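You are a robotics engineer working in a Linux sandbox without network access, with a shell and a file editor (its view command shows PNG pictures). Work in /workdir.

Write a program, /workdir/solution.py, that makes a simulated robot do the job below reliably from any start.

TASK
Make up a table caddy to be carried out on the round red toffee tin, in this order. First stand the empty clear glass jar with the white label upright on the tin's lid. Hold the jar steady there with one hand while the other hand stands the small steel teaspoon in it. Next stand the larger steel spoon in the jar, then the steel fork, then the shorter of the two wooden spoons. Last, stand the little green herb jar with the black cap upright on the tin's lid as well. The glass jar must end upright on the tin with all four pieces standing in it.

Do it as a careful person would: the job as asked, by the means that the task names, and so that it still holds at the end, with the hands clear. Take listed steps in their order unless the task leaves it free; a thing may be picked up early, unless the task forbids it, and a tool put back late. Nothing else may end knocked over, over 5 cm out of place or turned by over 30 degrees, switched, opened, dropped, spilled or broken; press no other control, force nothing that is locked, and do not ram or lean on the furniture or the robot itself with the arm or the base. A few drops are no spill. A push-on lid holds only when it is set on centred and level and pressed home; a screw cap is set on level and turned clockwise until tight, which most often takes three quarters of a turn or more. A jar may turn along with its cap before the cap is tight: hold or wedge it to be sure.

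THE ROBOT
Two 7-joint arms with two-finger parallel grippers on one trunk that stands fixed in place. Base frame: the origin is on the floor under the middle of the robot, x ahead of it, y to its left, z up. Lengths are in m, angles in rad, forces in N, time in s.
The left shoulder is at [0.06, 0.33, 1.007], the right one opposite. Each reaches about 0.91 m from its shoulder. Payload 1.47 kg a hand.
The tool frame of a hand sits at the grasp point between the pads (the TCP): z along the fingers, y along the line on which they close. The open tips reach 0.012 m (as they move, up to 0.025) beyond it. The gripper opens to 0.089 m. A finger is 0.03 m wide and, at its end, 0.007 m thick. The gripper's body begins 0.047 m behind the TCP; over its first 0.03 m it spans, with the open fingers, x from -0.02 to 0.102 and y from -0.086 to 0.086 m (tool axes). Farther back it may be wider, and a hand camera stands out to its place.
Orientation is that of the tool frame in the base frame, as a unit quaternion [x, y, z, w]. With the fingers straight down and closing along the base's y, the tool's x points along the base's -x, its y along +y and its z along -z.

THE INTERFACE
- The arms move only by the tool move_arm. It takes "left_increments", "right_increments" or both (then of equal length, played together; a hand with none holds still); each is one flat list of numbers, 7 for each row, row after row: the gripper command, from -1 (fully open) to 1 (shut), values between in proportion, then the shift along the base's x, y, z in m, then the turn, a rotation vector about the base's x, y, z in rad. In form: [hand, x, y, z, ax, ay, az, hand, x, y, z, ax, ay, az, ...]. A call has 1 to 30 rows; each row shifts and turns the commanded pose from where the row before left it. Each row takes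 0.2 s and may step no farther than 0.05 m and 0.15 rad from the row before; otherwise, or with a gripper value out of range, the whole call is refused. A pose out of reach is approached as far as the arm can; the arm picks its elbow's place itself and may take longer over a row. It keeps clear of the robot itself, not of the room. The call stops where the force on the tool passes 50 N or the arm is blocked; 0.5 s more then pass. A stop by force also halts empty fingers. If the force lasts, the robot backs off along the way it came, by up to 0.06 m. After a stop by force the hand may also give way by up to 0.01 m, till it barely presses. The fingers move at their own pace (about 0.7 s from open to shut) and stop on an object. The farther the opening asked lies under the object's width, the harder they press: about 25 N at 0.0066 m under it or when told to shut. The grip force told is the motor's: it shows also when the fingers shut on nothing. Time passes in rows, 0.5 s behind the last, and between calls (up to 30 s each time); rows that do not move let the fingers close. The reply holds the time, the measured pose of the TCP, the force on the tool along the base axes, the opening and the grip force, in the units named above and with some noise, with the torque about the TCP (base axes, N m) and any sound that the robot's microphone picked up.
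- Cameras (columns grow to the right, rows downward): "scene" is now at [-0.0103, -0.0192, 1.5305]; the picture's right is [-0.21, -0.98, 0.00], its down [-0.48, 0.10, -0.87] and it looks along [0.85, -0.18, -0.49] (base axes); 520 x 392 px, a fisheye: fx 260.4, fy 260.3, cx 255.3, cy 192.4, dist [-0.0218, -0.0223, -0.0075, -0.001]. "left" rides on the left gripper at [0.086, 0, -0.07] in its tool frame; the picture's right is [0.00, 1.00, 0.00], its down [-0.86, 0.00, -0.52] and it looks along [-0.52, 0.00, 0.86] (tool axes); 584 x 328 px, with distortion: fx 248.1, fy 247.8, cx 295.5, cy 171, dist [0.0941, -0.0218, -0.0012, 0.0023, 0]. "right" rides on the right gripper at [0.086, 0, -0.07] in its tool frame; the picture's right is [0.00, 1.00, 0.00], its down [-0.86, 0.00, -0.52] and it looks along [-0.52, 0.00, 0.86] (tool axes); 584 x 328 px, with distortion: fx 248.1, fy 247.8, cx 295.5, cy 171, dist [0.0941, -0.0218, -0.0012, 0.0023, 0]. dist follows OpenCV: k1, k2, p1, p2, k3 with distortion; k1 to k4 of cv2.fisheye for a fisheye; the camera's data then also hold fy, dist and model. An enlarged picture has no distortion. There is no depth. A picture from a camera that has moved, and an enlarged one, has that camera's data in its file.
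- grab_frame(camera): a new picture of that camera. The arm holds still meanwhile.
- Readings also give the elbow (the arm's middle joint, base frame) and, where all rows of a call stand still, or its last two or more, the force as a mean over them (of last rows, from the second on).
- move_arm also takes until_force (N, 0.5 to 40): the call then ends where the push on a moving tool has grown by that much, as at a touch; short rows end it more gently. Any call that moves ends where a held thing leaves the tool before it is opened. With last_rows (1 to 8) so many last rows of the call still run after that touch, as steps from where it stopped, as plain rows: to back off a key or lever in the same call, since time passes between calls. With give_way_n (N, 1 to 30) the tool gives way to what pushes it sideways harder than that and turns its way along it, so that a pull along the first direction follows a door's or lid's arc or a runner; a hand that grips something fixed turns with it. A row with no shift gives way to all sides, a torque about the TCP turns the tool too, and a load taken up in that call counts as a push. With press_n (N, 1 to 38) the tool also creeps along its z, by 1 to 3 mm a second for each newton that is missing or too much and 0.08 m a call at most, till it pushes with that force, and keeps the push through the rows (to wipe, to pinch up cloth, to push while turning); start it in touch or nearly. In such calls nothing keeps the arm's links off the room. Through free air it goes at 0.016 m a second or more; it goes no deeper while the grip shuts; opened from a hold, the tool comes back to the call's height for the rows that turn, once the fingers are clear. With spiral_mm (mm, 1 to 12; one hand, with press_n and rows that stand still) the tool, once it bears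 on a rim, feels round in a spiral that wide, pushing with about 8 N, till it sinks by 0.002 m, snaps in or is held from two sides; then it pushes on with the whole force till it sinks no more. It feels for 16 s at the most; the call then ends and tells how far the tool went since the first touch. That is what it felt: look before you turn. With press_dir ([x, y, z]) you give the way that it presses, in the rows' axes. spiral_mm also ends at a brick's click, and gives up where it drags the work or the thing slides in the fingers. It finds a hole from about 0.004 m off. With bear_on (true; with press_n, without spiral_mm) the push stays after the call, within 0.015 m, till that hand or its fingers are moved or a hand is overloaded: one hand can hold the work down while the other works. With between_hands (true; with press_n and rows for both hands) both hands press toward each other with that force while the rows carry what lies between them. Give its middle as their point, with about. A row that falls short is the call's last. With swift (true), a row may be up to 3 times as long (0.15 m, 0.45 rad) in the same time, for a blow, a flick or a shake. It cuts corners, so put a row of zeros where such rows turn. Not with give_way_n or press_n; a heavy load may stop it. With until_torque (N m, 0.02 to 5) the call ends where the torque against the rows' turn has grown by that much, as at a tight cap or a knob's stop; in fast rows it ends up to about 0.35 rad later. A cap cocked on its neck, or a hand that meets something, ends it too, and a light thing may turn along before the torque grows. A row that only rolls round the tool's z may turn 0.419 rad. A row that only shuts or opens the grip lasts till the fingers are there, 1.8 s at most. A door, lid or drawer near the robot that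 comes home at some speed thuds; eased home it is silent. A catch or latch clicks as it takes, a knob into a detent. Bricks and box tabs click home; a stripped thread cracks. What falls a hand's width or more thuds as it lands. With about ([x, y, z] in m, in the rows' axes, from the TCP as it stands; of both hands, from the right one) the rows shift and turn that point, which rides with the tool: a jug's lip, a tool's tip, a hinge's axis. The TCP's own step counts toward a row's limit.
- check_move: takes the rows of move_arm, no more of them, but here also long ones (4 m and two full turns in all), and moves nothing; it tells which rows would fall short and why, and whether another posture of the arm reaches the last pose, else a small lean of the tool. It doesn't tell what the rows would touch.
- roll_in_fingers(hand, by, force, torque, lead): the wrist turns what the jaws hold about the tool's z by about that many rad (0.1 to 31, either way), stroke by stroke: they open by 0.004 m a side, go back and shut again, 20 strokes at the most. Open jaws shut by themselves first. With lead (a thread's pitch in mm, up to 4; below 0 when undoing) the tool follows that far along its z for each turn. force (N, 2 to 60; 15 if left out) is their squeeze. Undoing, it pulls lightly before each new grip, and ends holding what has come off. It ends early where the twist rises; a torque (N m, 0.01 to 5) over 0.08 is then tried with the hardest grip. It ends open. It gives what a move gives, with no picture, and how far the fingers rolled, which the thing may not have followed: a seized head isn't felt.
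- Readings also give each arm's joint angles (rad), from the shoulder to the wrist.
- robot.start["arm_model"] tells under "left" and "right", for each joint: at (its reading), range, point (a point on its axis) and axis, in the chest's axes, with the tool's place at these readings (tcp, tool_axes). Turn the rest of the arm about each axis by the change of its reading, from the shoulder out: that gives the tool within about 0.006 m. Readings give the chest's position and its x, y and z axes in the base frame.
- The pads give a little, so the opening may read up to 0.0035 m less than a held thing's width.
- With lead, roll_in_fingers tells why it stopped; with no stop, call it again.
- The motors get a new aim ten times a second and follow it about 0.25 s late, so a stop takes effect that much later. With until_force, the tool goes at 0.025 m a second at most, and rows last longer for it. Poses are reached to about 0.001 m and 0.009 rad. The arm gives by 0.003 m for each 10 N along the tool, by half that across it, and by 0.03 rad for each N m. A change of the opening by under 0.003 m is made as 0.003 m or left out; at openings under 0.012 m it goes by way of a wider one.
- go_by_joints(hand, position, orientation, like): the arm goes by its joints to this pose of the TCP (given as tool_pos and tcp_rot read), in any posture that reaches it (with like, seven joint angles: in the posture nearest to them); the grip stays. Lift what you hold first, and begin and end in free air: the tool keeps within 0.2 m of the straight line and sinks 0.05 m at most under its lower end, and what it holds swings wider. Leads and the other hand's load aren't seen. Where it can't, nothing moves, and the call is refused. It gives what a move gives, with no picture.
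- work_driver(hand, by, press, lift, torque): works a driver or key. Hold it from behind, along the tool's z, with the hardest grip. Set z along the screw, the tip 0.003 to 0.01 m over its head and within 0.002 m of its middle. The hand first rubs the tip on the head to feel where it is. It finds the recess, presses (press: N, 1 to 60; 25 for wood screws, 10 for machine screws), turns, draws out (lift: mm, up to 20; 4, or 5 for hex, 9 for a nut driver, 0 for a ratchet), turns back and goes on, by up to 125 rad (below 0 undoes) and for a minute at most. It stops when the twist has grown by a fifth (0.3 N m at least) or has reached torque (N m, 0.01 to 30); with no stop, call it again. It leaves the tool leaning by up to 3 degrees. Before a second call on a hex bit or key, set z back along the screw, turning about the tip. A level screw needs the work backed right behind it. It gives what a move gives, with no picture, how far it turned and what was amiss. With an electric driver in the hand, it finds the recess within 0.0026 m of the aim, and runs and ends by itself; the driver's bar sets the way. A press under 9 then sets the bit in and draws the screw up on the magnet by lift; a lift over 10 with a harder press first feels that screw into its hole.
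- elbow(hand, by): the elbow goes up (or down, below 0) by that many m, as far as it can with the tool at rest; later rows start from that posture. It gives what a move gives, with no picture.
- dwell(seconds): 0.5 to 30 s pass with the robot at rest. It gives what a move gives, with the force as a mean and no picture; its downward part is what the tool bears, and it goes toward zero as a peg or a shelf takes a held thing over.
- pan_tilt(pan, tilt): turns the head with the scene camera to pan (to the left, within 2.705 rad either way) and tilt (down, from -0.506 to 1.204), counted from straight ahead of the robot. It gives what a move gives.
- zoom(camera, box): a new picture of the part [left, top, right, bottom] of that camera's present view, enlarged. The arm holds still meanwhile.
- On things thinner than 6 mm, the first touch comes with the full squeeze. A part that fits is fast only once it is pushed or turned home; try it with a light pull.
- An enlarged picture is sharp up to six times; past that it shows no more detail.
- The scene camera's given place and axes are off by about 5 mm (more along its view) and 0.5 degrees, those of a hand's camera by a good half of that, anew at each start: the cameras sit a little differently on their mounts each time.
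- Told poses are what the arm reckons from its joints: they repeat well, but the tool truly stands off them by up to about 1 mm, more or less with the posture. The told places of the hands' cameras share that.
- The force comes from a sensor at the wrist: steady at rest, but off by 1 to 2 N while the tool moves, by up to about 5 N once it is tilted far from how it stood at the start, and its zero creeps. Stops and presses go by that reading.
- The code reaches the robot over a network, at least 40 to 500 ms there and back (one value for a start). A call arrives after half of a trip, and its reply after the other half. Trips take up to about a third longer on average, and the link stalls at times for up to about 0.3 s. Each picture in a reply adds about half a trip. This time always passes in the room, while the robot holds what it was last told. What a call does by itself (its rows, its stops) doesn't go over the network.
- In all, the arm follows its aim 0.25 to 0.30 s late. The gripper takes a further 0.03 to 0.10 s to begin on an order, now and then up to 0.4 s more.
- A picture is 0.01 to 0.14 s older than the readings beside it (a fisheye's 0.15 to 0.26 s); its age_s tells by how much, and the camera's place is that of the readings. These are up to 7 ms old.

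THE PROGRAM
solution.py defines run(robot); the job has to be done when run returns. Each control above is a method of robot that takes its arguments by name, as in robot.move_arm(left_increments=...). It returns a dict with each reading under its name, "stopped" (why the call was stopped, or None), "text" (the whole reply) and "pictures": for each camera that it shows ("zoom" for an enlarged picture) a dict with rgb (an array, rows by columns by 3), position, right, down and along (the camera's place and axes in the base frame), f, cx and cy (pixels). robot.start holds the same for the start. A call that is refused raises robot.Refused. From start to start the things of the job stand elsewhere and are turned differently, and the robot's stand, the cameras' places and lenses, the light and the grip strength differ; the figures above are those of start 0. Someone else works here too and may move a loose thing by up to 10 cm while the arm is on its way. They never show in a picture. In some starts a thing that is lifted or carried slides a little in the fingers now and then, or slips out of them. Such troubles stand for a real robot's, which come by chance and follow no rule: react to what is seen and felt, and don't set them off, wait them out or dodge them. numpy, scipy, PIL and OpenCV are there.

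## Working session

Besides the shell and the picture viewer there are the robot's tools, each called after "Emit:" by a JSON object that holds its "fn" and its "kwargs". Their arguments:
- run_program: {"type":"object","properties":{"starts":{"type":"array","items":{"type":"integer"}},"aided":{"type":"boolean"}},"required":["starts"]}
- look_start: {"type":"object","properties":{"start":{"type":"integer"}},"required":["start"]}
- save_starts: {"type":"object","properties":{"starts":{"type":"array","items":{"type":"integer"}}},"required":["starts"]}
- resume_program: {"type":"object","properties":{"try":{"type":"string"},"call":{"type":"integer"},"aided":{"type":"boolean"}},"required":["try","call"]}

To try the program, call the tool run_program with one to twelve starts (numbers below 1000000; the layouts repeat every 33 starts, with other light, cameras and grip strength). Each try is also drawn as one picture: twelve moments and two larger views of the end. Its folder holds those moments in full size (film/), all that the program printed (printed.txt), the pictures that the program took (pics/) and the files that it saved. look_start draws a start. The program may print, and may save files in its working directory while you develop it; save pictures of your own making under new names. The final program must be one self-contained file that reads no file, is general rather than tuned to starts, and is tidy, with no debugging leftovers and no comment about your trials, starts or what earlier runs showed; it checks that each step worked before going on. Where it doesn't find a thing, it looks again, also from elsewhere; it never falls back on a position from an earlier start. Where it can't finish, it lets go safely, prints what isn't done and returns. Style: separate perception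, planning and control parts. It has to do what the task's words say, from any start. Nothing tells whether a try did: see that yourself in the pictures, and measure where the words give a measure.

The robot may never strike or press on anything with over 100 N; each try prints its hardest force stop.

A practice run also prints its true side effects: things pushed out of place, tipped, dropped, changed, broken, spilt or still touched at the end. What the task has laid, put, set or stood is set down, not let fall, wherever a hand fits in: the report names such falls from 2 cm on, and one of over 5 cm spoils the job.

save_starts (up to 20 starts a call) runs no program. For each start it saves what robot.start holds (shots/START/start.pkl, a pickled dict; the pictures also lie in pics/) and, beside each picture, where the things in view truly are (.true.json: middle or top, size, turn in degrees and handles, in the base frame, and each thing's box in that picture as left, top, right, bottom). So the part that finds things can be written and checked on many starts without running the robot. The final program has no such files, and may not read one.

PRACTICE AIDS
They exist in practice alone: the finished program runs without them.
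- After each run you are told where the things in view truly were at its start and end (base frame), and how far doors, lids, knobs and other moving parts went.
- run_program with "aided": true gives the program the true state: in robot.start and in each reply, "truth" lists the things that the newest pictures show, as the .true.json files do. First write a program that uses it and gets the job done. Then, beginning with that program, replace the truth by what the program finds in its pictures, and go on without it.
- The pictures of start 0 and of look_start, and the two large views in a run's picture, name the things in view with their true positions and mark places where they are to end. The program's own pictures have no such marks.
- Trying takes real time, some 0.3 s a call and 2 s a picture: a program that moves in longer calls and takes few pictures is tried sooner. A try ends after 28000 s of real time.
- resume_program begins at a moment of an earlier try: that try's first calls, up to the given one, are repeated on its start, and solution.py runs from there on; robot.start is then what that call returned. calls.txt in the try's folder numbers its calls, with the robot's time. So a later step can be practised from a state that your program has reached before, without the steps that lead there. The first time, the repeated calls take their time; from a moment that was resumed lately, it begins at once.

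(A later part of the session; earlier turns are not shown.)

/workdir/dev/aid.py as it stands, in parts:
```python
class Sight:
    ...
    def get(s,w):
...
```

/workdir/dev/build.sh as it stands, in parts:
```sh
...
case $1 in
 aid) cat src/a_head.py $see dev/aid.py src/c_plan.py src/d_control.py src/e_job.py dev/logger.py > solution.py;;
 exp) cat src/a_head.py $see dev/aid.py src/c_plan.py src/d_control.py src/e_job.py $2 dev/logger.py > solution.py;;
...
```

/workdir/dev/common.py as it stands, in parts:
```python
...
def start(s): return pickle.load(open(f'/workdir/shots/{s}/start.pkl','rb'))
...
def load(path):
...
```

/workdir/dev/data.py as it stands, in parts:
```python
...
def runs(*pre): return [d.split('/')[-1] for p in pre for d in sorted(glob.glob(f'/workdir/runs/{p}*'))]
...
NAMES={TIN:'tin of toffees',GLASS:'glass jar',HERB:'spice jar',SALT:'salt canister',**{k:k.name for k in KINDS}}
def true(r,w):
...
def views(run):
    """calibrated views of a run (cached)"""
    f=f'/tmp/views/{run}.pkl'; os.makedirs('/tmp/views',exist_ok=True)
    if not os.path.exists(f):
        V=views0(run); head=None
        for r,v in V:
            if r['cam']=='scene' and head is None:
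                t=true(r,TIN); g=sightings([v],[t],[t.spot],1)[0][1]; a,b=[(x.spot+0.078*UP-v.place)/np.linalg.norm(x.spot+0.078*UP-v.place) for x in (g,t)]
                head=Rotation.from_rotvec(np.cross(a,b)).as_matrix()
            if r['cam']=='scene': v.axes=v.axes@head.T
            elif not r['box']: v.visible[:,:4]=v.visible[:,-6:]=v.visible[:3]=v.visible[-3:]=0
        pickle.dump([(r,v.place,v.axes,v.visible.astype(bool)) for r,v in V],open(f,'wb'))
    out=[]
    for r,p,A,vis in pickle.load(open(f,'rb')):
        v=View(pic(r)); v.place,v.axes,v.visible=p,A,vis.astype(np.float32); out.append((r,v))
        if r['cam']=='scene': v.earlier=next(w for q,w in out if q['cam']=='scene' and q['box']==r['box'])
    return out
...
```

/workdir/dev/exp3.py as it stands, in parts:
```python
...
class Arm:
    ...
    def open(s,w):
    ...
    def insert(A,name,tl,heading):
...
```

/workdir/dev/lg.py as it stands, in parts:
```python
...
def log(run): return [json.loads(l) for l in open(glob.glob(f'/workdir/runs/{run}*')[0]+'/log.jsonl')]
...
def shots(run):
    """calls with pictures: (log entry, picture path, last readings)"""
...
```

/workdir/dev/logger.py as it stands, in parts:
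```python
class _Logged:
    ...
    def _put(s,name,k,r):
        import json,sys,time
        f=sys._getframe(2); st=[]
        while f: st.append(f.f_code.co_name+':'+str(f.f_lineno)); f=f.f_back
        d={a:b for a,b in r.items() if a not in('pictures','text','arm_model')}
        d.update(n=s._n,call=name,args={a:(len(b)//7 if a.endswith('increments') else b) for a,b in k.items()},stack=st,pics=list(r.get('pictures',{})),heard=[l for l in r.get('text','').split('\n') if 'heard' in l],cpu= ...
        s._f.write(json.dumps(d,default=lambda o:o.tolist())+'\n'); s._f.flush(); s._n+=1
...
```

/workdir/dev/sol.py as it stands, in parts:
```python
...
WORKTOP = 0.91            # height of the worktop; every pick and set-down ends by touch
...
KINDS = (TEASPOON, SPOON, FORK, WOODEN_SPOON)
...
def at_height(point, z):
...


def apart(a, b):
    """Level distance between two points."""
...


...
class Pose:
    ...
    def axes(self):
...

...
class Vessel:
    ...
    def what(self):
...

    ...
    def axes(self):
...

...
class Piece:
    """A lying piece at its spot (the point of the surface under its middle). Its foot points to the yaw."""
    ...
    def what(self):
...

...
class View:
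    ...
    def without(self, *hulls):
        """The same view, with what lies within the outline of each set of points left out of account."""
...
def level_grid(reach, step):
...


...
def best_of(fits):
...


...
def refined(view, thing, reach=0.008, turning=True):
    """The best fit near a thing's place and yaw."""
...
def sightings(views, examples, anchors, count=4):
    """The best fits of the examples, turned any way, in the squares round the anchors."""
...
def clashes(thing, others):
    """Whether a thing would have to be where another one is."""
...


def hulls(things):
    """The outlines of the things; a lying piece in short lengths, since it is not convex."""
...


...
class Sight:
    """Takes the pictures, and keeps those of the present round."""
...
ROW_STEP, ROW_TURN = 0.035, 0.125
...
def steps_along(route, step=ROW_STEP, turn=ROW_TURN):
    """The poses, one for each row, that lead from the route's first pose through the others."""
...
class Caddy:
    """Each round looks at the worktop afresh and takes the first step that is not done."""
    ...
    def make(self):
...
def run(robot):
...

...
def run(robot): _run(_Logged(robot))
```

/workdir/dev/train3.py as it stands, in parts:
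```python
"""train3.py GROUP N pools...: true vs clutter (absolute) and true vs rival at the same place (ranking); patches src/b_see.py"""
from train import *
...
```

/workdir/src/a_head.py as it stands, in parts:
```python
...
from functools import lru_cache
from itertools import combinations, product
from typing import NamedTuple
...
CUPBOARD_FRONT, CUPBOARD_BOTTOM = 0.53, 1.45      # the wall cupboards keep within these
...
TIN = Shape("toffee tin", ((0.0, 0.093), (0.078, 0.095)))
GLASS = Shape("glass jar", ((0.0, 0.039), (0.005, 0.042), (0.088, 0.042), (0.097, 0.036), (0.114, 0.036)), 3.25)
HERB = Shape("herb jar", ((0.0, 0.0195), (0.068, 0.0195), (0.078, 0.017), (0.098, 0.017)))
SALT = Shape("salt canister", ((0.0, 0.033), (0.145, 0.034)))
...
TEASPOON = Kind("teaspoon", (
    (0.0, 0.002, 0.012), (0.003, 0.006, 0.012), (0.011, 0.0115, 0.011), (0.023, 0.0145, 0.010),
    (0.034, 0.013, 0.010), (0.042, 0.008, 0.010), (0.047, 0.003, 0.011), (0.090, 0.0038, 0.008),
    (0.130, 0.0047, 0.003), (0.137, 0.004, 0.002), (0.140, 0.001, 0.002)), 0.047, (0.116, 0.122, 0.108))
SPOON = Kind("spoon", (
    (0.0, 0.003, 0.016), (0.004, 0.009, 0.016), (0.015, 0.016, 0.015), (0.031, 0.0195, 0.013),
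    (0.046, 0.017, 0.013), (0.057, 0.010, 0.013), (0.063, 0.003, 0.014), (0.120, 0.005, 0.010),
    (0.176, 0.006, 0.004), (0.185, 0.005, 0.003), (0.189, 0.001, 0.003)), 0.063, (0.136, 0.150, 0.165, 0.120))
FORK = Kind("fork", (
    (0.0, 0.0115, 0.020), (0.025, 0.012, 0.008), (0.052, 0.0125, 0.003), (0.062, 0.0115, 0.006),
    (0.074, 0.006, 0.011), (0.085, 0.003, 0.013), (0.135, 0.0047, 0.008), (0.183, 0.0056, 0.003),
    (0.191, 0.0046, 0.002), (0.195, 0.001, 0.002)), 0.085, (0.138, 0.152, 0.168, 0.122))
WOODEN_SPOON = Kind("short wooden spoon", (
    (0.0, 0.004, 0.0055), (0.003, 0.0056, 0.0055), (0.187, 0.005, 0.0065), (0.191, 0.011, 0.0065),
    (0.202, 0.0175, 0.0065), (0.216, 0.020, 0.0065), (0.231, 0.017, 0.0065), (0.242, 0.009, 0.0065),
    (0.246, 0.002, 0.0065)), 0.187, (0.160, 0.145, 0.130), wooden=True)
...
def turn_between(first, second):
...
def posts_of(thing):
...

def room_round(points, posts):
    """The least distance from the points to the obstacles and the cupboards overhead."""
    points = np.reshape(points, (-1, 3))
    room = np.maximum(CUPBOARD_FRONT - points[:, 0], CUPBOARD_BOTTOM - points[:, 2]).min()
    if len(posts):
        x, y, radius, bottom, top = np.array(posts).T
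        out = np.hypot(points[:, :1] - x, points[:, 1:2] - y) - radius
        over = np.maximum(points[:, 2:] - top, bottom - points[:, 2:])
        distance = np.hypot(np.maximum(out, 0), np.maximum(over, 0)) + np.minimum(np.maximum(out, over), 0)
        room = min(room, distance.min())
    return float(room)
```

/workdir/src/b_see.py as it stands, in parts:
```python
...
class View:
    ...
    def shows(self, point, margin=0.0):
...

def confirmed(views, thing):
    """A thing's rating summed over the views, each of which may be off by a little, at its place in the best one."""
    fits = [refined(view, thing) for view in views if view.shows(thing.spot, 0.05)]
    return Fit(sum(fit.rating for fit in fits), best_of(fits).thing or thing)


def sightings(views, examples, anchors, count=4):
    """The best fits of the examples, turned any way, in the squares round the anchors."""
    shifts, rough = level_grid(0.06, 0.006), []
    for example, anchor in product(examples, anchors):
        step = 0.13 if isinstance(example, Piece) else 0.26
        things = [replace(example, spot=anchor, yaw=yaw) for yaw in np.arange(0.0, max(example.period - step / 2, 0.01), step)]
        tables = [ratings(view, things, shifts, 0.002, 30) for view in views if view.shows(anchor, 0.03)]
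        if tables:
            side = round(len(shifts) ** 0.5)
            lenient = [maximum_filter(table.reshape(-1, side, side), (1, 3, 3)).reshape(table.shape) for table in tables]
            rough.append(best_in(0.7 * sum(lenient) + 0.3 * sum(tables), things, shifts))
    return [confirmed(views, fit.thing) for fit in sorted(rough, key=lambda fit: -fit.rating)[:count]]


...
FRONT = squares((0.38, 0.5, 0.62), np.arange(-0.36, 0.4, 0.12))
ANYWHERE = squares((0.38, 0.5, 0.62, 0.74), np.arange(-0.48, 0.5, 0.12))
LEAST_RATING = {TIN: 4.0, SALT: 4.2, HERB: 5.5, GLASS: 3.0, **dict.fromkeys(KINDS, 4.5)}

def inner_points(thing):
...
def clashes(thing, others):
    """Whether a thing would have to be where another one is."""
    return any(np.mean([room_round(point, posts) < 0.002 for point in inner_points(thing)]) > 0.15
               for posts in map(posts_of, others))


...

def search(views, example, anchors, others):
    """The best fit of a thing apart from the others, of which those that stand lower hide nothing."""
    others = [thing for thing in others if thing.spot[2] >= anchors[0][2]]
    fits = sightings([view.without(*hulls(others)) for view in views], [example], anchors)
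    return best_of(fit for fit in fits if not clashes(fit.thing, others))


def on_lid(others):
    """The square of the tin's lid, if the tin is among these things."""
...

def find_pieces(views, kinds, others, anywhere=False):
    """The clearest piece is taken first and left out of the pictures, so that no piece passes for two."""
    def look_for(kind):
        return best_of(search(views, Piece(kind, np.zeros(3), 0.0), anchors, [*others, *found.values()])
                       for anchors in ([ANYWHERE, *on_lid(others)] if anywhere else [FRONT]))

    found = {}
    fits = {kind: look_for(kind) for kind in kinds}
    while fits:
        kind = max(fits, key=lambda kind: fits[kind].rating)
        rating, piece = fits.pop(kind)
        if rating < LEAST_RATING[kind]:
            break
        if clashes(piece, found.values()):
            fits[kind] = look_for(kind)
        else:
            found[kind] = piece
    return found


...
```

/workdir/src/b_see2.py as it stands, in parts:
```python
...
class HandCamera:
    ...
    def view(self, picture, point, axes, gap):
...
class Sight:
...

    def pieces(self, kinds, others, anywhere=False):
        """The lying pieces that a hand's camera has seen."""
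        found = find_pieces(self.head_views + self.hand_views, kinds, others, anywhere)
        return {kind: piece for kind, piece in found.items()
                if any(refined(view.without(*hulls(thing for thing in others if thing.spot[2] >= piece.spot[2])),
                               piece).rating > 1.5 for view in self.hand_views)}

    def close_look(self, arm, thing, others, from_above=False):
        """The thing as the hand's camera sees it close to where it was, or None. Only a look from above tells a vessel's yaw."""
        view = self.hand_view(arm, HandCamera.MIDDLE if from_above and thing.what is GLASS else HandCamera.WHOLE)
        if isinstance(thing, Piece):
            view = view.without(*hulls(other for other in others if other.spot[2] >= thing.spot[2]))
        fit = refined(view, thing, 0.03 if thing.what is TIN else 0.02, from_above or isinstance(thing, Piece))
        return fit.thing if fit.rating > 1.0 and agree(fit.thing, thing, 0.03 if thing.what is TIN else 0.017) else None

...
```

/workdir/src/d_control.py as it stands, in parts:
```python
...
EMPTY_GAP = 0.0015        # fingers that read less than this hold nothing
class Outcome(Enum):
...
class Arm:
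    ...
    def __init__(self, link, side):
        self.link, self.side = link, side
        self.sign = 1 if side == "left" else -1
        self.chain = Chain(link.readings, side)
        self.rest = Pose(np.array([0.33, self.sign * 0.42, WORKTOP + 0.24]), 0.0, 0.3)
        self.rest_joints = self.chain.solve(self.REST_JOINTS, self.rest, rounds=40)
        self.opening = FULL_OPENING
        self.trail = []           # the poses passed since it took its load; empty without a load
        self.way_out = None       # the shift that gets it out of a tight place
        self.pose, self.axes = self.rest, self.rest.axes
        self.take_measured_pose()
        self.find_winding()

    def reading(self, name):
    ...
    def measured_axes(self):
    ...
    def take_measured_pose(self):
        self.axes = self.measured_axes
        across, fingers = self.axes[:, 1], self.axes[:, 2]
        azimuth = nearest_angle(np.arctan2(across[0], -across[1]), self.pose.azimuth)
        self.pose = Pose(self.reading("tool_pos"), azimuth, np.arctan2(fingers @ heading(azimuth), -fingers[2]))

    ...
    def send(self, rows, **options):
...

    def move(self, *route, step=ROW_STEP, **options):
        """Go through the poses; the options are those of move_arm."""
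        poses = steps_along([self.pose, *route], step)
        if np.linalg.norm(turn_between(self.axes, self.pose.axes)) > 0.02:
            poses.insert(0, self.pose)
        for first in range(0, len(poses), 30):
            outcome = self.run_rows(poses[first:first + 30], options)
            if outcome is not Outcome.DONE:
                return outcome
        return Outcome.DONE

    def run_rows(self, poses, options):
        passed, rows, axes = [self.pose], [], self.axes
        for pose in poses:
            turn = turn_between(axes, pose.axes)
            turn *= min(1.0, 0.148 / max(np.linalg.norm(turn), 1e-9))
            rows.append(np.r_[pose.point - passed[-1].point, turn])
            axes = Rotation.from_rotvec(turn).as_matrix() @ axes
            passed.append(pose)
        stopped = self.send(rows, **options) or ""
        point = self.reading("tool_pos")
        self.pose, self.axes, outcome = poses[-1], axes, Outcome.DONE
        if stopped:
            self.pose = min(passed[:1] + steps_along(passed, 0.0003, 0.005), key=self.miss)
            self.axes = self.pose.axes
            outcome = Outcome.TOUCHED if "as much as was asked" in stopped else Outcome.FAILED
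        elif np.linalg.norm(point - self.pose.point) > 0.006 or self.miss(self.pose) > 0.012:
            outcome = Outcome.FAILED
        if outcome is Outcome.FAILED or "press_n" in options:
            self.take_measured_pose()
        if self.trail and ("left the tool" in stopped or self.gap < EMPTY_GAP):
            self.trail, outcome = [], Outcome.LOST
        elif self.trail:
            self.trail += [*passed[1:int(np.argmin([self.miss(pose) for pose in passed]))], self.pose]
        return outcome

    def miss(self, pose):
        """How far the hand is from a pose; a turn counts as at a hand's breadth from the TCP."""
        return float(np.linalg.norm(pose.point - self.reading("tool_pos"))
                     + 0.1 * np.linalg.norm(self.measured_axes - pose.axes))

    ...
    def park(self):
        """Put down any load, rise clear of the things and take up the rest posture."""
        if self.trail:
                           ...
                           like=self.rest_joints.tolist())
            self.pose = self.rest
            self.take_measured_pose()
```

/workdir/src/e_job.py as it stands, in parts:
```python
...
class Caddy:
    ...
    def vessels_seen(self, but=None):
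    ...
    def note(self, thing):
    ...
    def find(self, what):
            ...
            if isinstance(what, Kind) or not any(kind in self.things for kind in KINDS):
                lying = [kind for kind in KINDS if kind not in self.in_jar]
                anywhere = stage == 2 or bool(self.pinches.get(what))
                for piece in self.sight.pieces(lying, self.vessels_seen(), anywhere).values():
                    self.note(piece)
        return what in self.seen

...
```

```bash
cd /workdir/dev; cat > replay.py <<'EOF'
"""replay a logged run through a program: python3 replay.py RUN [own|cur] -> import and use"""
import sys,glob,importlib.util,json,pickle,numpy as np
from common import *
from lg import log,shots,fn
class End(Exception): pass
class Replay:
    class Refused(Exception): pass
    def __init__(s,run,stop=None,hook=None):
        s.L=log(run); s.P={e['n']:p for e,p,l in shots(run)}; s.n=0; s.stop=stop; s.hook=hook
        s.start=dict(s.L[0]); k=int(run.split('start')[1])
        if 'arm_model' not in s.start: s.start['arm_model']=start(k if k<36 else k%33)['arm_model']
    def __getattr__(s,name):
        def f(**k):
            s.n+=1
            if s.n>=len(s.L) or (s.stop and s.n>s.stop): raise End()
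            e=dict(s.L[s.n])
            if e['call']!=name: raise End(f'diverged at {s.n}: {name} vs {e["call"]}')
            e['pictures']={e['pics'][0]:load(s.P[s.n])} if e['pics'] else {}
            if s.hook: s.hook(s.n)
            return e
        return f
def module(run=None):
    path=glob.glob(f'/workdir/runs/{run}*')[0]+'/solution.py' if run else '/workdir/dev/sol.py'
    spec=importlib.util.spec_from_file_location('prog',path); m=importlib.util.module_from_spec(spec); sys.modules['prog']=m; spec.loader.exec_module(m); return m
def tx(t): return 'None' if t is None else '%s(%.3f %.3f %.2f|%.0f%s)'%(t.what.name,*t.spot,np.degrees(t.yaw)%360,' F' if t.fallen and hasattr(t,'shape') else '')
def play(run,stop=None,own=True,verbose=True,m=None):
    m=m or module(run if own else None); r=Replay(run,stop); C=m.Caddy(r)
    if verbose:
        s0=m.search
        def search(*a,**k):
            f=s0(*a,**k); print('   n',r.n,'search',tx(f.thing),'%.1f'%f.rating); return f
        m.search=search
    try: C.make()
    except End as e: print('end',r.n,e)
    return m,C,r
if __name__=='__main__':
    play(sys.argv[1],int(sys.argv[2]) if len(sys.argv)>2 else None)
EOF
time python3 replay.py 012_start3 146 | awk '$2>=105 || $1!="n"'
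```

```text
Setback: the fingers did not close on the teaspoon.
Setback: the right hand lost its load.
   n 107 search toffee tin(0.479 -0.030 0.91|0) 12.9
   n 107 search salt canister(0.677 -0.060 0.91|0) 7.1
   n 107 search herb jar(0.386 -0.175 0.91|0) 11.5
   n 107 search herb jar(0.550 -0.092 0.99|0) -2.7
   n 111 search teaspoon(0.641 -0.204 0.91|13) 12.4
   n 111 search None -inf
   n 111 search spoon(0.452 0.189 0.91|272) 10.7
   n 111 search None -inf
   n 111 search fork(0.383 0.226 0.91|267) 7.2
   n 111 search None -inf
   n 111 search short wooden spoon(0.387 0.196 0.91|90) 7.6
   n 111 search None -inf
   n 111 search fork(0.648 -0.235 0.91|176) 7.0
   n 111 search None -inf
   n 123 search toffee tin(0.479 -0.030 0.91|0) 13.0
   n 123 search salt canister(0.676 -0.059 0.91|0) 7.2
   n 123 search herb jar(0.386 -0.175 0.91|0) 11.4
   n 123 search herb jar(0.551 -0.093 0.99|0) -2.5
   n 127 search teaspoon(0.454 0.175 0.91|279) 12.7
   n 127 search None -inf
   n 127 search spoon(0.452 0.190 0.91|272) 12.7
   n 127 search None -inf
   n 127 search fork(0.514 0.199 0.91|268) 10.4
   n 127 search None -inf
   n 127 search short wooden spoon(0.387 0.196 0.91|90) 7.6
   n 127 search None -inf
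   n 127 search None -inf
   n 127 search None -inf
Setback: there is no way to the teaspoon.
   n 130 search toffee tin(0.479 -0.030 0.91|0) 12.9
   n 130 search salt canister(0.677 -0.060 0.91|0) 7.1
   n 130 search herb jar(0.386 -0.175 0.91|0) 11.4
   n 130 search herb jar(0.550 -0.093 0.99|0) -2.5
   n 133 search teaspoon(0.458 0.168 0.91|271) 16.6
   n 133 search None -inf
   n 133 search spoon(0.456 0.189 0.91|269) 24.3
   n 133 search None -inf
   n 133 search fork(0.521 0.198 0.91|269) 21.8
   n 133 search fork(0.549 0.036 0.99|345) 5.0
   n 133 search short wooden spoon(0.391 0.196 0.91|90) 16.0
   n 133 search None -inf
   n 133 search teaspoon(0.630 -0.186 0.91|36) 7.2
   n 133 search None -inf
Setback: the teaspoon is not where it was seen.
end 147 
real	2m50.222s
user	2m44.636s
sys	0m2.963s
```

```bash
cd /workdir/dev; cat multi.py | head -60; python3 lg.py 011_start36 0 40 | cut -c1-120
```

```text
"""multi-view search on the picture-collection runs"""
import os; os.environ['OMP_NUM_THREADS']='1'; os.environ['OPENBLAS_NUM_THREADS']='1'
from data import *
import time,multiprocessing as mp
cv2.setNumThreads(1)
NEAR=[np.array([x,y,WORKTOP]) for x in (0.38,0.5,0.62) for y in np.arange(-0.36,0.4,0.12)]
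ALL=[np.array([x,y,WORKTOP]) for x in (0.38,0.5,0.62,0.74) for y in np.arange(-0.48,0.4,0.12)]
def same(t,f,tol=0.014):
    if t is None or apart(t.spot,f.spot)>tol: return False
    return abs(nearest_angle(f.yaw-t.yaw,0))<0.2 if isinstance(t,Piece) else t.fallen==f.fallen
def job(run):
    V=views(run); out=[]; r=V[1][0]
    for w,idx in ((TEASPOON,(0,1)),(TEASPOON,(0,1,7)),(SPOON,(0,1,9)),(FORK,(0,1,9)),(WOODEN_SPOON,(0,1,9)),(GLASS,(4,)),(GLASS,(0,4)),(HERB,(0,1)),(HERB,(0,1,7))):
        if sys.argv[1:] and w.name not in sys.argv[1:]: continue
        vs=[V[i][1].without(*(true(V[max(i,1)][0],o).hull(24) for o in (TIN,HERB,SALT) if o is not w)) for i in idx]; t=true(r,w); t0=time.time()
        C=sightings(vs,[Piece(w,t.spot,0) if isinstance(w,Kind) else Vessel(w,t.spot)],NEAR if isinstance(w,Kind) else ALL,6)
        on=lambda f:[NAMES[o][:5] for o in NAMES if true(r,o) is not None and apart(true(r,o).spot,f.spot)<0.06]
        out.append(((w.name,idx),run[9:],time.time()-t0,best_of([c for c in C if same(t,c.thing)]),[(c.rating,np.round(c.thing.spot[:2],2).tolist(),on(c.thing)) for c in C if not same(t,c.thing)],t))
    return out
if __name__=='__main__':
    with mp.Pool(2) as p: O=sum(p.map(job,runs('011'),1),[])
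    for key in dict.fromkeys(o[0] for o in O):
        L=[o for o in O if o[0]==key]; F=sorted([(*f,o[1]) for o in L for f in o[4]],key=lambda f:-f[0])
        print(key,'t%.1f'%np.mean([o[2] for o in L]),'T',*['%.1f'%q for q in sorted(o[3].rating for o in L)],'err',np.round([max(1e3*apart(o[3].thing.spot,o[5].spot) for o in L if o[3].thing)]),'\n    F',*['%.1f@%s/%s'%(f[0],f[1],f[3]) for f in F if not f[2]][:4],'| on',*['%.1f:%s/%s'%(f[0],f[2],f[3]) for f in F if f[2]][:4])
0 start _run_code<_run_module_as_main:203 t0 
1 pan_ti turn_head<_run_code
2 grab_f turn_head<_run_code
3 move_a park<clear_han t8 L(0.330 0.411 1.151|  -7 17) g88.8 F[0, 0, 0]
4 move_a park<clear_han t9 L(0.329 0.419 1.149|   0 17) g88.8 F[0, 0, 0]
5 move_a park<clear_han t16 R(0.329 -0.422 1.154|  -7 16) g88.8 F[-1, 0, 0]
6 move_a park<clear_han t16 R(0.329 -0.420 1.151|   0 17) g88.8 F[0, 0, 0]
7 zoom close_up<survey
8 zoom close_up<survey
9 move_a go<_run_code t20 R(0.442 -0.030 1.166|  -0 31) g88.8 F[0, 0, 0]
10 grab_f hand_view<_run_code
11 zoom full<_run_code
12 move_a go<_run_code t22 R(0.696 -0.186 1.166|  -0 31) g88.8 F[0, 0, -1]
13 grab_f hand_view<_run_code
14 zoom near<_run_code
15 move_a go<_run_code t25 R(0.725 -0.184 1.055|  -8 72) g88.8 F[-1, 1, 0]
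16 grab_f hand_view<_run_code
17 move_a go<_run_code t26 R(0.726 -0.184 1.146|  -8 72) g88.8 F[-1, 1, 0]
18 move_a go<_run_code t29 R(0.406 -0.175 1.136|   0 31) g88.8 F[0, 0, 0]
19 grab_f hand_view<_run_code
20 move_a set_openi<_run_code t31 R(0.406 -0.175 1.136|   0 31) g29.5 F[0, 0, 0]
21 move_a go<_run_code t37 R(0.482 -0.162 1.046| 179  0) g29.5 F[0, 0, 0]
22 grab_f hand_view<_run_code
23 move_a go<_run_code t39 L(0.467 0.189 1.134|  -0 31) g88.8 F[-1, -1, -1]
24 grab_f hand_view<_run_code
25 move_a set_openi<_run_code t41 L(0.467 0.189 1.134|  -0 31) g30.4 F[-1, 0, 0]
26 move_a go<_run_code t45 L(0.455 0.231 1.021|  90  0) g30.4 F[0, 0, 0]
27 grab_f hand_view<_run_code
```

```bash
cd /workdir/dev; cat > top.py <<'EOF'
"""single top view: true rating of pieces near the nadir against the best false one"""
import os; os.environ['OMP_NUM_THREADS']='1'; os.environ['OPENBLAS_NUM_THREADS']='1'
from data import *
import time,multiprocessing as mp
cv2.setNumThreads(1)
def job(run):
    out=[]
    for r,v in views(run):
        if r['cam']=='scene' or (r['box'] and r['box'][0]>0) or v.axes[2,2]>-0.99 or v.place[2]<1.2: continue
        T={w:true(r,w) for w in NAMES}; T={w:t for w,t in T.items() if t is not None}
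        vs=v.without(*hulls(t for w,t in T.items() if isinstance(w,Shape)))
        for k in KINDS:
            if k in T and apart(T[k].spot,v.place)<0.3: out.append(('T',k.name,refined(vs,T[k]).rating,apart(T[k].spot,v.place),run,r['n']))
        if len([o for o in out if o[0]=='F'])>=16: continue
        vs=v.without(*hulls(T.values())); nad=at_height(v.place,WORKTOP)
        for k in KINDS:
            f=best_of(f for f in sightings([vs],[Piece(k,nad,0)],[nad+s for s in level_grid(0.12,0.12) if 0.36<(nad+s)[0]<0.8],3) if not clashes(f.thing,T.values()))
            if f.thing: out.append(('F',k.name,f.rating,np.round(f.thing.spot[:2],2).tolist(),run,r['n']))
    return out
if __name__=='__main__':
    with mp.Pool(2) as p: O=sum(p.map(job,runs('011','012'),1),[])
    for k in KINDS:
        for lo,hi in ((0,0.1),(0.1,0.2),(0.2,0.3)):
            q=sorted(o[2] for o in O if o[:2]==('T',k.name) and lo<=o[3]<hi); print(k.name,lo,len(q),*['%.1f'%x for x in q[:8]],'... med %.1f'%np.median(q) if q else '')
        print('  F',*['%.1f@%s/%s:%d'%(o[2],o[3],o[4][9:],o[5]) for o in sorted((o for o in O if o[:2]==('F',k.name)),key=lambda o:-o[2])[:6]])
        print('  low',[(round(o[2],1),o[4],o[5]) for o in sorted((o for o in O if o[:2]==('T',k.name) and o[3]<0.1),key=lambda o:o[2])[:4]])
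EOF
time python3 top.py
```

```text
teaspoon 0 20 1.9 3.1 4.5 6.1 6.2 6.5 6.9 7.1 ... med 7.5
teaspoon 0.1 37 -0.5 2.9 3.1 3.3 3.7 3.7 4.0 4.4 ... med 8.0
teaspoon 0.2 1 4.5 ... med 4.5
  F 8.9@[0.67, 0.15]/65:23 8.8@[0.67, 0.21]/53:22 7.9@[0.67, 0.22]/3:19 7.6@[0.68, 0.22]/36:24 7.5@[0.63, 0.23]/41:22 7.5@[0.62, 0.28]/43:22
  low [(1.9, '011_start59', 18), (3.1, '011_start53', 17), (4.5, '011_start45', 17), (6.1, '011_start38', 18)]
spoon 0 16 8.0 10.5 10.9 11.5 12.0 12.3 12.5 12.8 ... med 13.2
spoon 0.1 0 
spoon 0.2 25 2.1 2.4 5.2 7.1 7.6 8.9 9.9 10.0 ... med 10.8
  F 10.9@[0.62, 0.17]/3:19 10.1@[0.62, 0.18]/38:23 10.0@[0.67, 0.18]/65:23 9.8@[0.62, 0.18]/53:22 9.8@[0.62, 0.18]/59:23 9.6@[0.57, 0.23]/62:22
  low [(8.0, '011_start53', 22), (10.5, '011_start48', 22), (10.9, '011_start59', 23), (11.5, '011_start43', 22)]
fork 0 16 11.3 11.6 12.7 12.8 12.9 13.1 13.1 13.2 ... med 13.4
fork 0.1 0 
fork 0.2 25 3.4 4.6 6.2 6.8 7.0 7.4 7.7 7.7 ... med 8.5
  F 16.0@[0.62, 0.27]/3:19 15.2@[0.62, 0.29]/38:23 15.1@[0.62, 0.32]/41:22 15.0@[0.62, 0.29]/36:24 14.9@[0.67, 0.28]/65:23 14.7@[0.63, 0.25]/59:23
  low [(11.3, '011_start48', 22), (11.6, '011_start53', 22), (12.7, '011_start38', 23), (12.8, '011_start56', 22)]
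short wooden spoon 0 3 8.4 8.4 8.5 ... med 8.4
short wooden spoon 0.1 13 4.1 5.4 6.9 7.0 7.7 7.8 7.9 8.1 ... med 7.9
short wooden spoon 0.2 25 2.4 2.4 2.4 2.5 2.7 3.1 3.3 3.5 ... med 4.3
  F 3.3@[0.57, 0.31]/50:22 3.1@[0.63, 0.25]/53:22 3.1@[0.63, 0.26]/59:23 3.1@[0.68, 0.25]/65:23 3.0@[0.63, 0.26]/56:22 3.0@[0.63, 0.26]/36:24
  low [(8.4, '012_start3', 163), (8.4, '012_start3', 193), (8.5, '012_start3', 133)]
real	1m30.288s
user	2m42.718s
sys	0m2.069s
```

```bash
cd /workdir; python3 - <<'EOF'
import re
def sub(path,old,new,cnt=1):
    s=open(path).read(); assert s.count(old)>=1,(path,old); assert cnt!=1 or s.count(old)==1,(path,old,s.count(old)); open(path,'w').write(s.replace(old,new))
sub('src/a_head.py','from itertools import combinations, product','from itertools import product')
sub('src/a_head.py','''def room_round(points, posts):
    """The least distance from the points to the obstacles and the cupboards overhead."""
    points = np.reshape(points, (-1, 3))
    room = np.maximum(CUPBOARD_FRONT - points[:, 0], CUPBOARD_BOTTOM - points[:, 2]).min()
    if len(posts):
        x, y, radius, bottom, top = np.array(posts).T
        out = np.hypot(points[:, :1] - x, points[:, 1:2] - y) - radius
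        over = np.maximum(points[:, 2:] - top, bottom - points[:, 2:])
        distance = np.hypot(np.maximum(out, 0), np.maximum(over, 0)) + np.minimum(np.maximum(out, over), 0)
        room = min(room, distance.min())
    return float(room)
''','''def clearances(points, posts):
    """Each point's distance from the obstacles and the cupboards overhead."""
    points = np.reshape(points, (-1, 3))
    x, y, radius, bottom, top = np.reshape(posts, (-1, 5)).T
    out = np.hypot(points[:, :1] - x, points[:, 1:2] - y) - radius
    over = np.maximum(points[:, 2:] - top, bottom - points[:, 2:])
    distance = np.hypot(np.maximum(out, 0), np.maximum(over, 0)) + np.minimum(np.maximum(out, over), 0)
    return np.minimum(distance.min(1, initial=np.inf),
                      np.maximum(CUPBOARD_FRONT - points[:, 0], CUPBOARD_BOTTOM - points[:, 2]))


def room_round(points, posts):
    return float(clearances(points, posts).min())
''')
sub('src/b_see.py','''def confirmed(views, thing):
    """A thing's rating summed over the views, each of which may be off by a little, at its place in the best one."""
    fits = [refined(view, thing) for view in views if view.shows(thing.spot, 0.05)]
''','''def telling(views, point, margin):
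    """The views to judge a place by: the head's, and of the hands' the one from most nearly over it."""
    views = [view for view in views if view.shows(point, margin)]
    from_hands = sorted((view for view in views if view.box is None), key=lambda view: apart(view.place, point))
    return [view for view in views if view.box is not None] + from_hands[:1]


def confirmed(views, thing):
    """A thing's rating summed over the views, each of which may be off by a little, at its place in the best one."""
    fits = [refined(view, thing) for view in telling(views, thing.spot, 0.05)]
''')
sub('src/b_see.py','for view in views if view.shows(anchor, 0.03)]','for view in telling(views, anchor, 0.03)]')
sub('src/b_see.py','''LEAST_RATING = {TIN: 4.0, SALT: 4.2, HERB: 5.5, GLASS: 3.0, **dict.fromkeys(KINDS, 4.5)}''',
'''LEAST_RATING = {TIN: 4.0, SALT: 4.2, HERB: 5.5, GLASS: 3.0, TEASPOON: 6.0, SPOON: 9.0, FORK: 9.0, WOODEN_SPOON: 6.0}''')
sub('src/b_see.py','''    return any(np.mean([room_round(point, posts) < 0.002 for point in inner_points(thing)]) > 0.15
               for posts in map(posts_of, others))
''','''    return any(np.mean(clearances(inner_points(thing), posts_of(other)) < 0.002) > 0.15 for other in others)
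''')
sub('src/b_see.py','''def search(views, example, anchors, others):
    """The best fit of a thing apart from the others, of which those that stand lower hide nothing."""
    others = [thing for thing in others if thing.spot[2] >= anchors[0][2]]
    fits = sightings([view.without(*hulls(others)) for view in views], [example], anchors)
    return best_of(fit for fit in fits if not clashes(fit.thing, others))
''','''def level_with(others, spot):
    """What stands lower than a spot neither hides it nor is in the way."""
    return [thing for thing in others if thing.spot[2] >= spot[2]]


def leaving_out(views, others, spot):
    return [view.without(*hulls(level_with(others, spot))) for view in views]


def search(views, example, anchors, others):
    """The best fit of a thing apart from the others."""
    fits = sightings(leaving_out(views, others, anchors[0]), [example], anchors)
    return best_of(fit for fit in fits if not clashes(fit.thing, level_with(others, anchors[0])))
''')
s=open('src/b_see.py').read()
a=s.index('def find_pieces('); b=s.index('    found = {}\n')
s=s[:a]+'''def find_pieces(views, areas, others):
    """Each kind of piece within its areas. The clearest piece is taken first and left out of the
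    pictures, so that no piece passes for two."""
    def look_for(kind):
        return best_of(search(views, Piece(kind, np.zeros(3), 0.0), anchors, [*others, *found.values()])
                       for anchors in areas[kind])

'''+s[b:]
s=s.replace('''    fits = {kind: look_for(kind) for kind in kinds}
    while fits:
        kind = max(fits, key=lambda kind: fits[kind].rating)
        rating, piece = fits.pop(kind)
        if rating < LEAST_RATING[kind]:
            break
        if clashes(piece, found.values()):
            fits[kind] = look_for(kind)
        else:
            found[kind] = piece
    return found
''','''    fits = {kind: look_for(kind) for kind in areas}
    while fits:
        kind = max(fits, key=lambda kind: fits[kind].rating)
        rating, piece = fits.pop(kind)
        if rating >= LEAST_RATING[kind] and clashes(piece, found.values()):
            fits[kind] = look_for(kind)
        elif rating >= LEAST_RATING[kind]:
            found[kind] = piece
    return list(found.values())
''')
open('src/b_see.py','w').write(s)

s=open('src/b_see2.py').read()
a=s.index('    def pieces('); b=s.index('    def close_look(')
s=s[:a]+'''    def pieces(self, wanted, last, vessels, anywhere):
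        """New sightings, borne out by a hand's camera, of the wanted piece and of those that are not
        where they last lay (None if they were never seen)."""
        views, stayed, areas = self.head_views + self.hand_views, [], {}
        for kind, piece in last.items():
            if kind is wanted and anywhere:
                areas[kind] = [ANYWHERE, *on_lid(vessels)]
            elif piece is None:
                areas[kind] = [FRONT]
            elif kind is not wanted and confirmed(leaving_out(views, vessels, piece.spot), piece).rating > 4.0:
                stayed.append(piece)
            else:
                areas[kind] = [list(at_height(piece.spot, WORKTOP) + level_grid(0.11, 0.11)), *on_lid(vessels)]
        return [piece for piece in find_pieces(views, areas, vessels + stayed)
                if confirmed(leaving_out(self.hand_views, vessels, piece.spot), piece).rating > 1.5]

'''+s[b:]
s=s.replace('''            view = view.without(*hulls(other for other in others if other.spot[2] >= thing.spot[2]))
''','''            view, = leaving_out([view], others, thing.spot)
''')
open('src/b_see2.py','w').write(s)

sub('src/e_job.py','''                lying = [kind for kind in KINDS if kind not in self.in_jar]
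                anywhere = stage == 2 or bool(self.pinches.get(what))
                for piece in self.sight.pieces(lying, self.vessels_seen(), anywhere).values():
                    self.note(piece)
''','''                lying = {kind: self.things.get(kind) for kind in KINDS if kind not in self.in_jar}
                for piece in self.sight.pieces(what, lying, self.vessels_seen(), anywhere=stage > 0):
                    self.note(piece)
''')

s=open('src/d_control.py').read()
a=s.index('    def move(self'); b=s.index('    def miss(self')
s=s[:a]+'''    def move(self, *route, step=ROW_STEP, **options):
        """Go through the poses; the options are those of move_arm."""
        poses = steps_along([self.pose, *route], step)
        if np.linalg.norm(turn_between(self.measured_axes, self.pose.axes)) > 0.02:
            poses.insert(0, self.pose)
        for first in range(0, len(poses), 30):
            outcome = self.run_rows(poses[first:first + 30], options)
            if outcome is not Outcome.DONE:
                return outcome
        return Outcome.DONE

    def rows_through(self, poses):
        point, axes, rows = self.reading("tool_pos"), self.measured_axes, []
        for pose in poses:
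            turn = turn_between(axes, pose.axes)
            turn *= min(1.0, 0.148 / max(np.linalg.norm(turn), 1e-9))
            rows.append(np.r_[pose.point - point, turn])
            point, axes = pose.point, Rotation.from_rotvec(turn).as_matrix() @ axes
        return rows

    def run_rows(self, poses, options):
        stopped = self.send(self.rows_through(poses), **options) or ""
        nearest = int(np.argmin([self.miss(pose) for pose in poses]))
        self.pose, outcome = poses[nearest], Outcome.DONE
        if stopped:
            outcome = Outcome.TOUCHED if "as much as was asked" in stopped else Outcome.FAILED
        elif np.linalg.norm(self.reading("tool_pos") - poses[-1].point) > 0.006 or self.miss(poses[-1]) > 0.012:
            outcome = Outcome.FAILED
        else:
            self.pose = poses[-1]
        if outcome is not Outcome.DONE:
            self.take_measured_pose()
        if self.trail and ("left the tool" in stopped or self.gap < EMPTY_GAP):
            self.trail, outcome = [], Outcome.LOST
        elif self.trail:
            self.trail += [*poses[:nearest], self.pose]
        return outcome

'''+s[b:]
s=s.replace('''        self.pose, self.axes = self.rest, self.rest.axes
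''','''        self.pose = self.rest
''').replace('''        self.axes = self.measured_axes
        across, fingers = self.axes[:, 1], self.axes[:, 2]
''','''        _, across, fingers = self.measured_axes.T
''')
open('src/d_control.py','w').write(s)
sub('dev/logger.py',"if a not in('pictures','text','arm_model')","if a not in('pictures','text')")
sub('dev/data.py',"        if r['cam']=='scene': v.earlier=next(","        if r['cam']=='scene': v.box=r['box']; v.earlier=next(")
EOF
grep -n "\.axes" src/d_control.py src/e_job.py; dev/build.sh log
```

```text
src/d_control.py:101:        if np.linalg.norm(turn_between(self.measured_axes, self.pose.axes)) > 0.02:
src/d_control.py:112:            turn = turn_between(axes, pose.axes)
src/d_control.py:139:                     + 0.1 * np.linalg.norm(self.measured_axes - pose.axes))
src/d_control.py:193:                           orientation=Rotation.from_matrix(self.rest.axes).as_quat().tolist(),
```

```bash
cd /workdir/dev; rm -f /tmp/views/012*; cat > t1.py <<'EOF'
from data import *
from replay import tx
import time
V={r['n']:(r,v) for r,v in views('012_start3')}
r0=V[19][0]
for heads,hand,last in (((106,107),111,Piece(TEASPOON,np.array([0.638,-0.21,WORKTOP]),0.0)),((122,123),127,Piece(TEASPOON,np.array([0.641,-0.156,WORKTOP]),0.2)),((129,130),133,Piece(TEASPOON,np.array([0.641,-0.156,WORKTOP]),0.2))):
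  for anywhere in (False,True):
    S=Sight(None); S.head_views=[V[n][1] for n in heads]; S.hand_views=[V[hand][1]]; r=V[hand][0]
    L={k:true(r,k) for k in KINDS}; L[TEASPOON]=last; ves=[true(r,w) for w in (TIN,GLASS,HERB,SALT)]
    t=time.time(); P=S.pieces(TEASPOON,L,ves,anywhere); print(hand,anywhere,[(tx(p),round(confirmed(leaving_out(S.head_views+S.hand_views,ves,p.spot),p).rating,1)) for p in P],'true',tx(true(r,TEASPOON)),'%.1fs'%(time.time()-t))
EOF
python3 t1.py
```

```text
111 False [('teaspoon(0.641 -0.204 0.91|13)', 12.4)] true teaspoon(0.640 -0.206 0.91|13) 3.1s
111 True [('teaspoon(0.641 -0.204 0.91|13)', 12.4)] true teaspoon(0.640 -0.206 0.91|13) 5.3s
127 False [('teaspoon(0.636 -0.178 0.91|28)', 8.9)] true teaspoon(0.636 -0.179 0.91|27) 2.7s
127 True [('teaspoon(0.636 -0.178 0.91|28)', 8.9)] true teaspoon(0.636 -0.179 0.91|27) 5.2s
133 False [('teaspoon(0.630 -0.186 0.91|36)', 7.1)] true teaspoon(0.636 -0.179 0.91|27) 2.8s
133 True [('teaspoon(0.630 -0.186 0.91|36)', 7.1)] true teaspoon(0.636 -0.179 0.91|27) 5.5s
```

Emit:
{"fn": "run_program", "kwargs": {"starts": [70,13], "aided": true}}

```text
start 70: the program ran to its end; ended at 513 s after 252 calls; force stops 0; side effects: none; picture: runs/014_start70/film.png
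truly, at the start (base frame, m): glass jar middle [0.695, -0.184, 0.967], turned 111.0 degrees; tin of toffees middle [0.48, -0.03, 0.949], turned -90.0 degrees; teaspoon middle [0.54, -0.185, 0.917], turned -24.0 degrees; glass jar top [0.695, -0.184, 0.914], turned 111.0 degrees; spoon middle [0.455, 0.19, 0.919], turned -90.0 degrees; fork middle [0.52, 0.2, 0.921], turned -90.0 degrees; short wooden spoon middle [0.39, 0.2, 0.916], turned 0.0 degrees; spice jar middle [0.42, -0.173, 0.959], turned -99.0 degrees; blender plug middle [0.612, 0.107, 0.927], turned -58.0 degrees; salt lid middle [0.678, -0.062, 1.048], turned -142.0 degrees; scouring sponge middle [0.58, 0.36, 0.924]; tomato middle [0.654, 0.324, 0.954], turned 110.0 degrees; lime middle [0.696, 0.262, 0.96], turned -89.0 degrees; salt canister middle [0.678, -0.062, 0.981], turned -142.0 degrees
truly, at the end (base frame, m): glass jar middle [0.493, -0.003, 1.045], turned 171.0 degrees; tin of toffees middle [0.48, -0.03, 0.949], turned -90.0 degrees; teaspoon middle [0.516, 0.006, 1.06], turned -92.0 degrees; glass jar top [0.493, -0.003, 0.992], turned 171.0 degrees; spoon middle [0.5, -0.026, 1.078], turned 131.0 degrees; fork middle [0.511, -0.005, 1.079], turned 139.0 degrees; short wooden spoon middle [0.495, -0.028, 1.1], turned 13.0 degrees; spice jar middle [0.456, -0.079, 1.037], turned -95.0 degrees; front left ring knob middle [0.364, -0.402, 0.812], turned to 0.0 degrees (shut 0.0, open 180.0); scouring sponge middle [0.58, 0.36, 0.924]; front right ring knob middle [0.364, -0.474, 0.812], turned to 0.0 degrees (shut 0.0, open 180.0); rear left ring knob middle [0.364, -0.546, 0.812], turned to 0.0 degrees (shut 0.0, open 180.0); apricot middle [0.643, 0.366, 0.949], turned -90.0 degrees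; tomato middle [0.654, 0.324, 0.954], turned 110.0 degrees; tomato middle [0.67, 0.407, 0.955], turned 160.0 degrees; rear right ring knob middle [0.364, -0.618, 0.812], turned to 0.0 degrees (shut 0.0, open 180.0)
truly, parts that move: cutlery drawer slides from 0 (shut) to 370 (open) mm: 0 at the start, 0 to 0 on the way, 0 at the end; front left ring knob turns from 0 (shut) to 180 (open) degrees: 0 at the start, 0 to 0 on the way, 0 at the end; front right ring knob turns from 0 (shut) to 180 (open) degrees: 0 at the start, 0 to 0 on the way, 0 at the end; rear left ring knob turns from 0 (shut) to 180 (open) degrees: 0 at the start, 0 to 0 on the way, 0 at the end; rear right ring knob turns from 0 (shut) to 180 (open) degrees: 0 at the start, 0 to 0 on the way, 0 at the end; utensil drawer slides from 0 (shut) to 370 (open) mm: 0 at the start, 0 to 0 on the way, 0 at the end; blender button slides from 0 (shut) to 2 (open) mm: -0 at the start, -0 to -0 on the way, -0 at the end
Setback: the tin has moved.
Setback: the tin has moved.
Setback: the fingers did not close on the short wooden spoon.
The caddy is made up.

start 13: the program ran to its end; ended at 372 s after 193 calls; force stops 0; side effects: none; picture: runs/014_start13/film.png
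truly, at the start (base frame, m): glass jar middle [0.709, -0.115, 0.967], turned -2.0 degrees; tin of toffees middle [0.48, 0.02, 0.949], turned -90.0 degrees; teaspoon middle [0.53, -0.13, 0.917], turned 0.0 degrees; glass jar top [0.709, -0.115, 0.914], turned -2.0 degrees; spoon middle [0.455, 0.24, 0.919], turned -90.0 degrees; fork middle [0.52, 0.25, 0.921], turned -90.0 degrees; short wooden spoon middle [0.39, 0.25, 0.916], turned 0.0 degrees; spice jar middle [0.387, -0.116, 0.959], turned -63.0 degrees; salt lid middle [0.678, -0.012, 1.048], turned -142.0 degrees; blender plug middle [0.612, 0.157, 0.927], turned -58.0 degrees; salt canister middle [0.678, -0.012, 0.981], turned -142.0 degrees
truly, at the end (base frame, m): glass jar middle [0.711, -0.117, 0.967], turned -2.0 degrees; tin of toffees middle [0.48, 0.02, 0.949], turned -90.0 degrees; teaspoon middle [0.53, -0.13, 0.917], turned 0.0 degrees; glass jar top [0.711, -0.117, 0.914], turned -2.0 degrees; spoon middle [0.455, 0.24, 0.919], turned -90.0 degrees; fork middle [0.52, 0.25, 0.921], turned -90.0 degrees; short wooden spoon middle [0.39, 0.25, 0.916], turned 0.0 degrees; spice jar middle [0.387, -0.116, 0.959], turned -63.0 degrees; scouring sponge middle [0.58, 0.41, 0.924]; front right ring knob middle [0.364, -0.424, 0.812], turned to 0.0 degrees (shut 0.0, open 180.0); front left ring knob middle [0.364, -0.352, 0.812], turned to 0.0 degrees (shut 0.0, open 180.0); rear left ring knob middle [0.364, -0.496, 0.812], turned to 0.0 degrees (shut 0.0, open 180.0); rear right ring knob middle [0.364, -0.568, 0.812], turned to 0.0 degrees (shut 0.0, open 180.0); apricot middle [0.643, 0.416, 0.949], turned -90.0 degrees; tomato middle [0.654, 0.374, 0.954], turned 110.0 degrees; tomato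 middle [0.67, 0.457, 0.955], turned 160.0 degrees
truly, parts that move: front right ring knob turns from 0 (shut) to 180 (open) degrees: 0 at the start, 0 to 0 on the way, 0 at the end; front left ring knob turns from 0 (shut) to 180 (open) degrees: 0 at the start, 0 to 0 on the way, 0 at the end; rear left ring knob turns from 0 (shut) to 180 (open) degrees: 0 at the start, 0 to 0 on the way, 0 at the end; rear right ring knob turns from 0 (shut) to 180 (open) degrees: 0 at the start, 0 to 0 on the way, 0 at the end; utensil drawer slides from 0 (shut) to 370 (open) mm: 0 at the start, 0 to 0 on the way, 0 at the end
Setback: the right hand met something.
Setback: the right hand met something.
Setback: the tin has moved.
Setback: the tin has moved.
Setback: the right hand met something.
Setback: the right hand met something.
Setback: the tin has moved.
Setback: go_by_joints was refused: it found no way there; nothing moved.
Setback: the right hand met something.
Setback: the tin has moved.
Setback: the tin has moved.
Not in place: glass jar, teaspoon, spoon, fork, short wooden spoon, herb jar.
```

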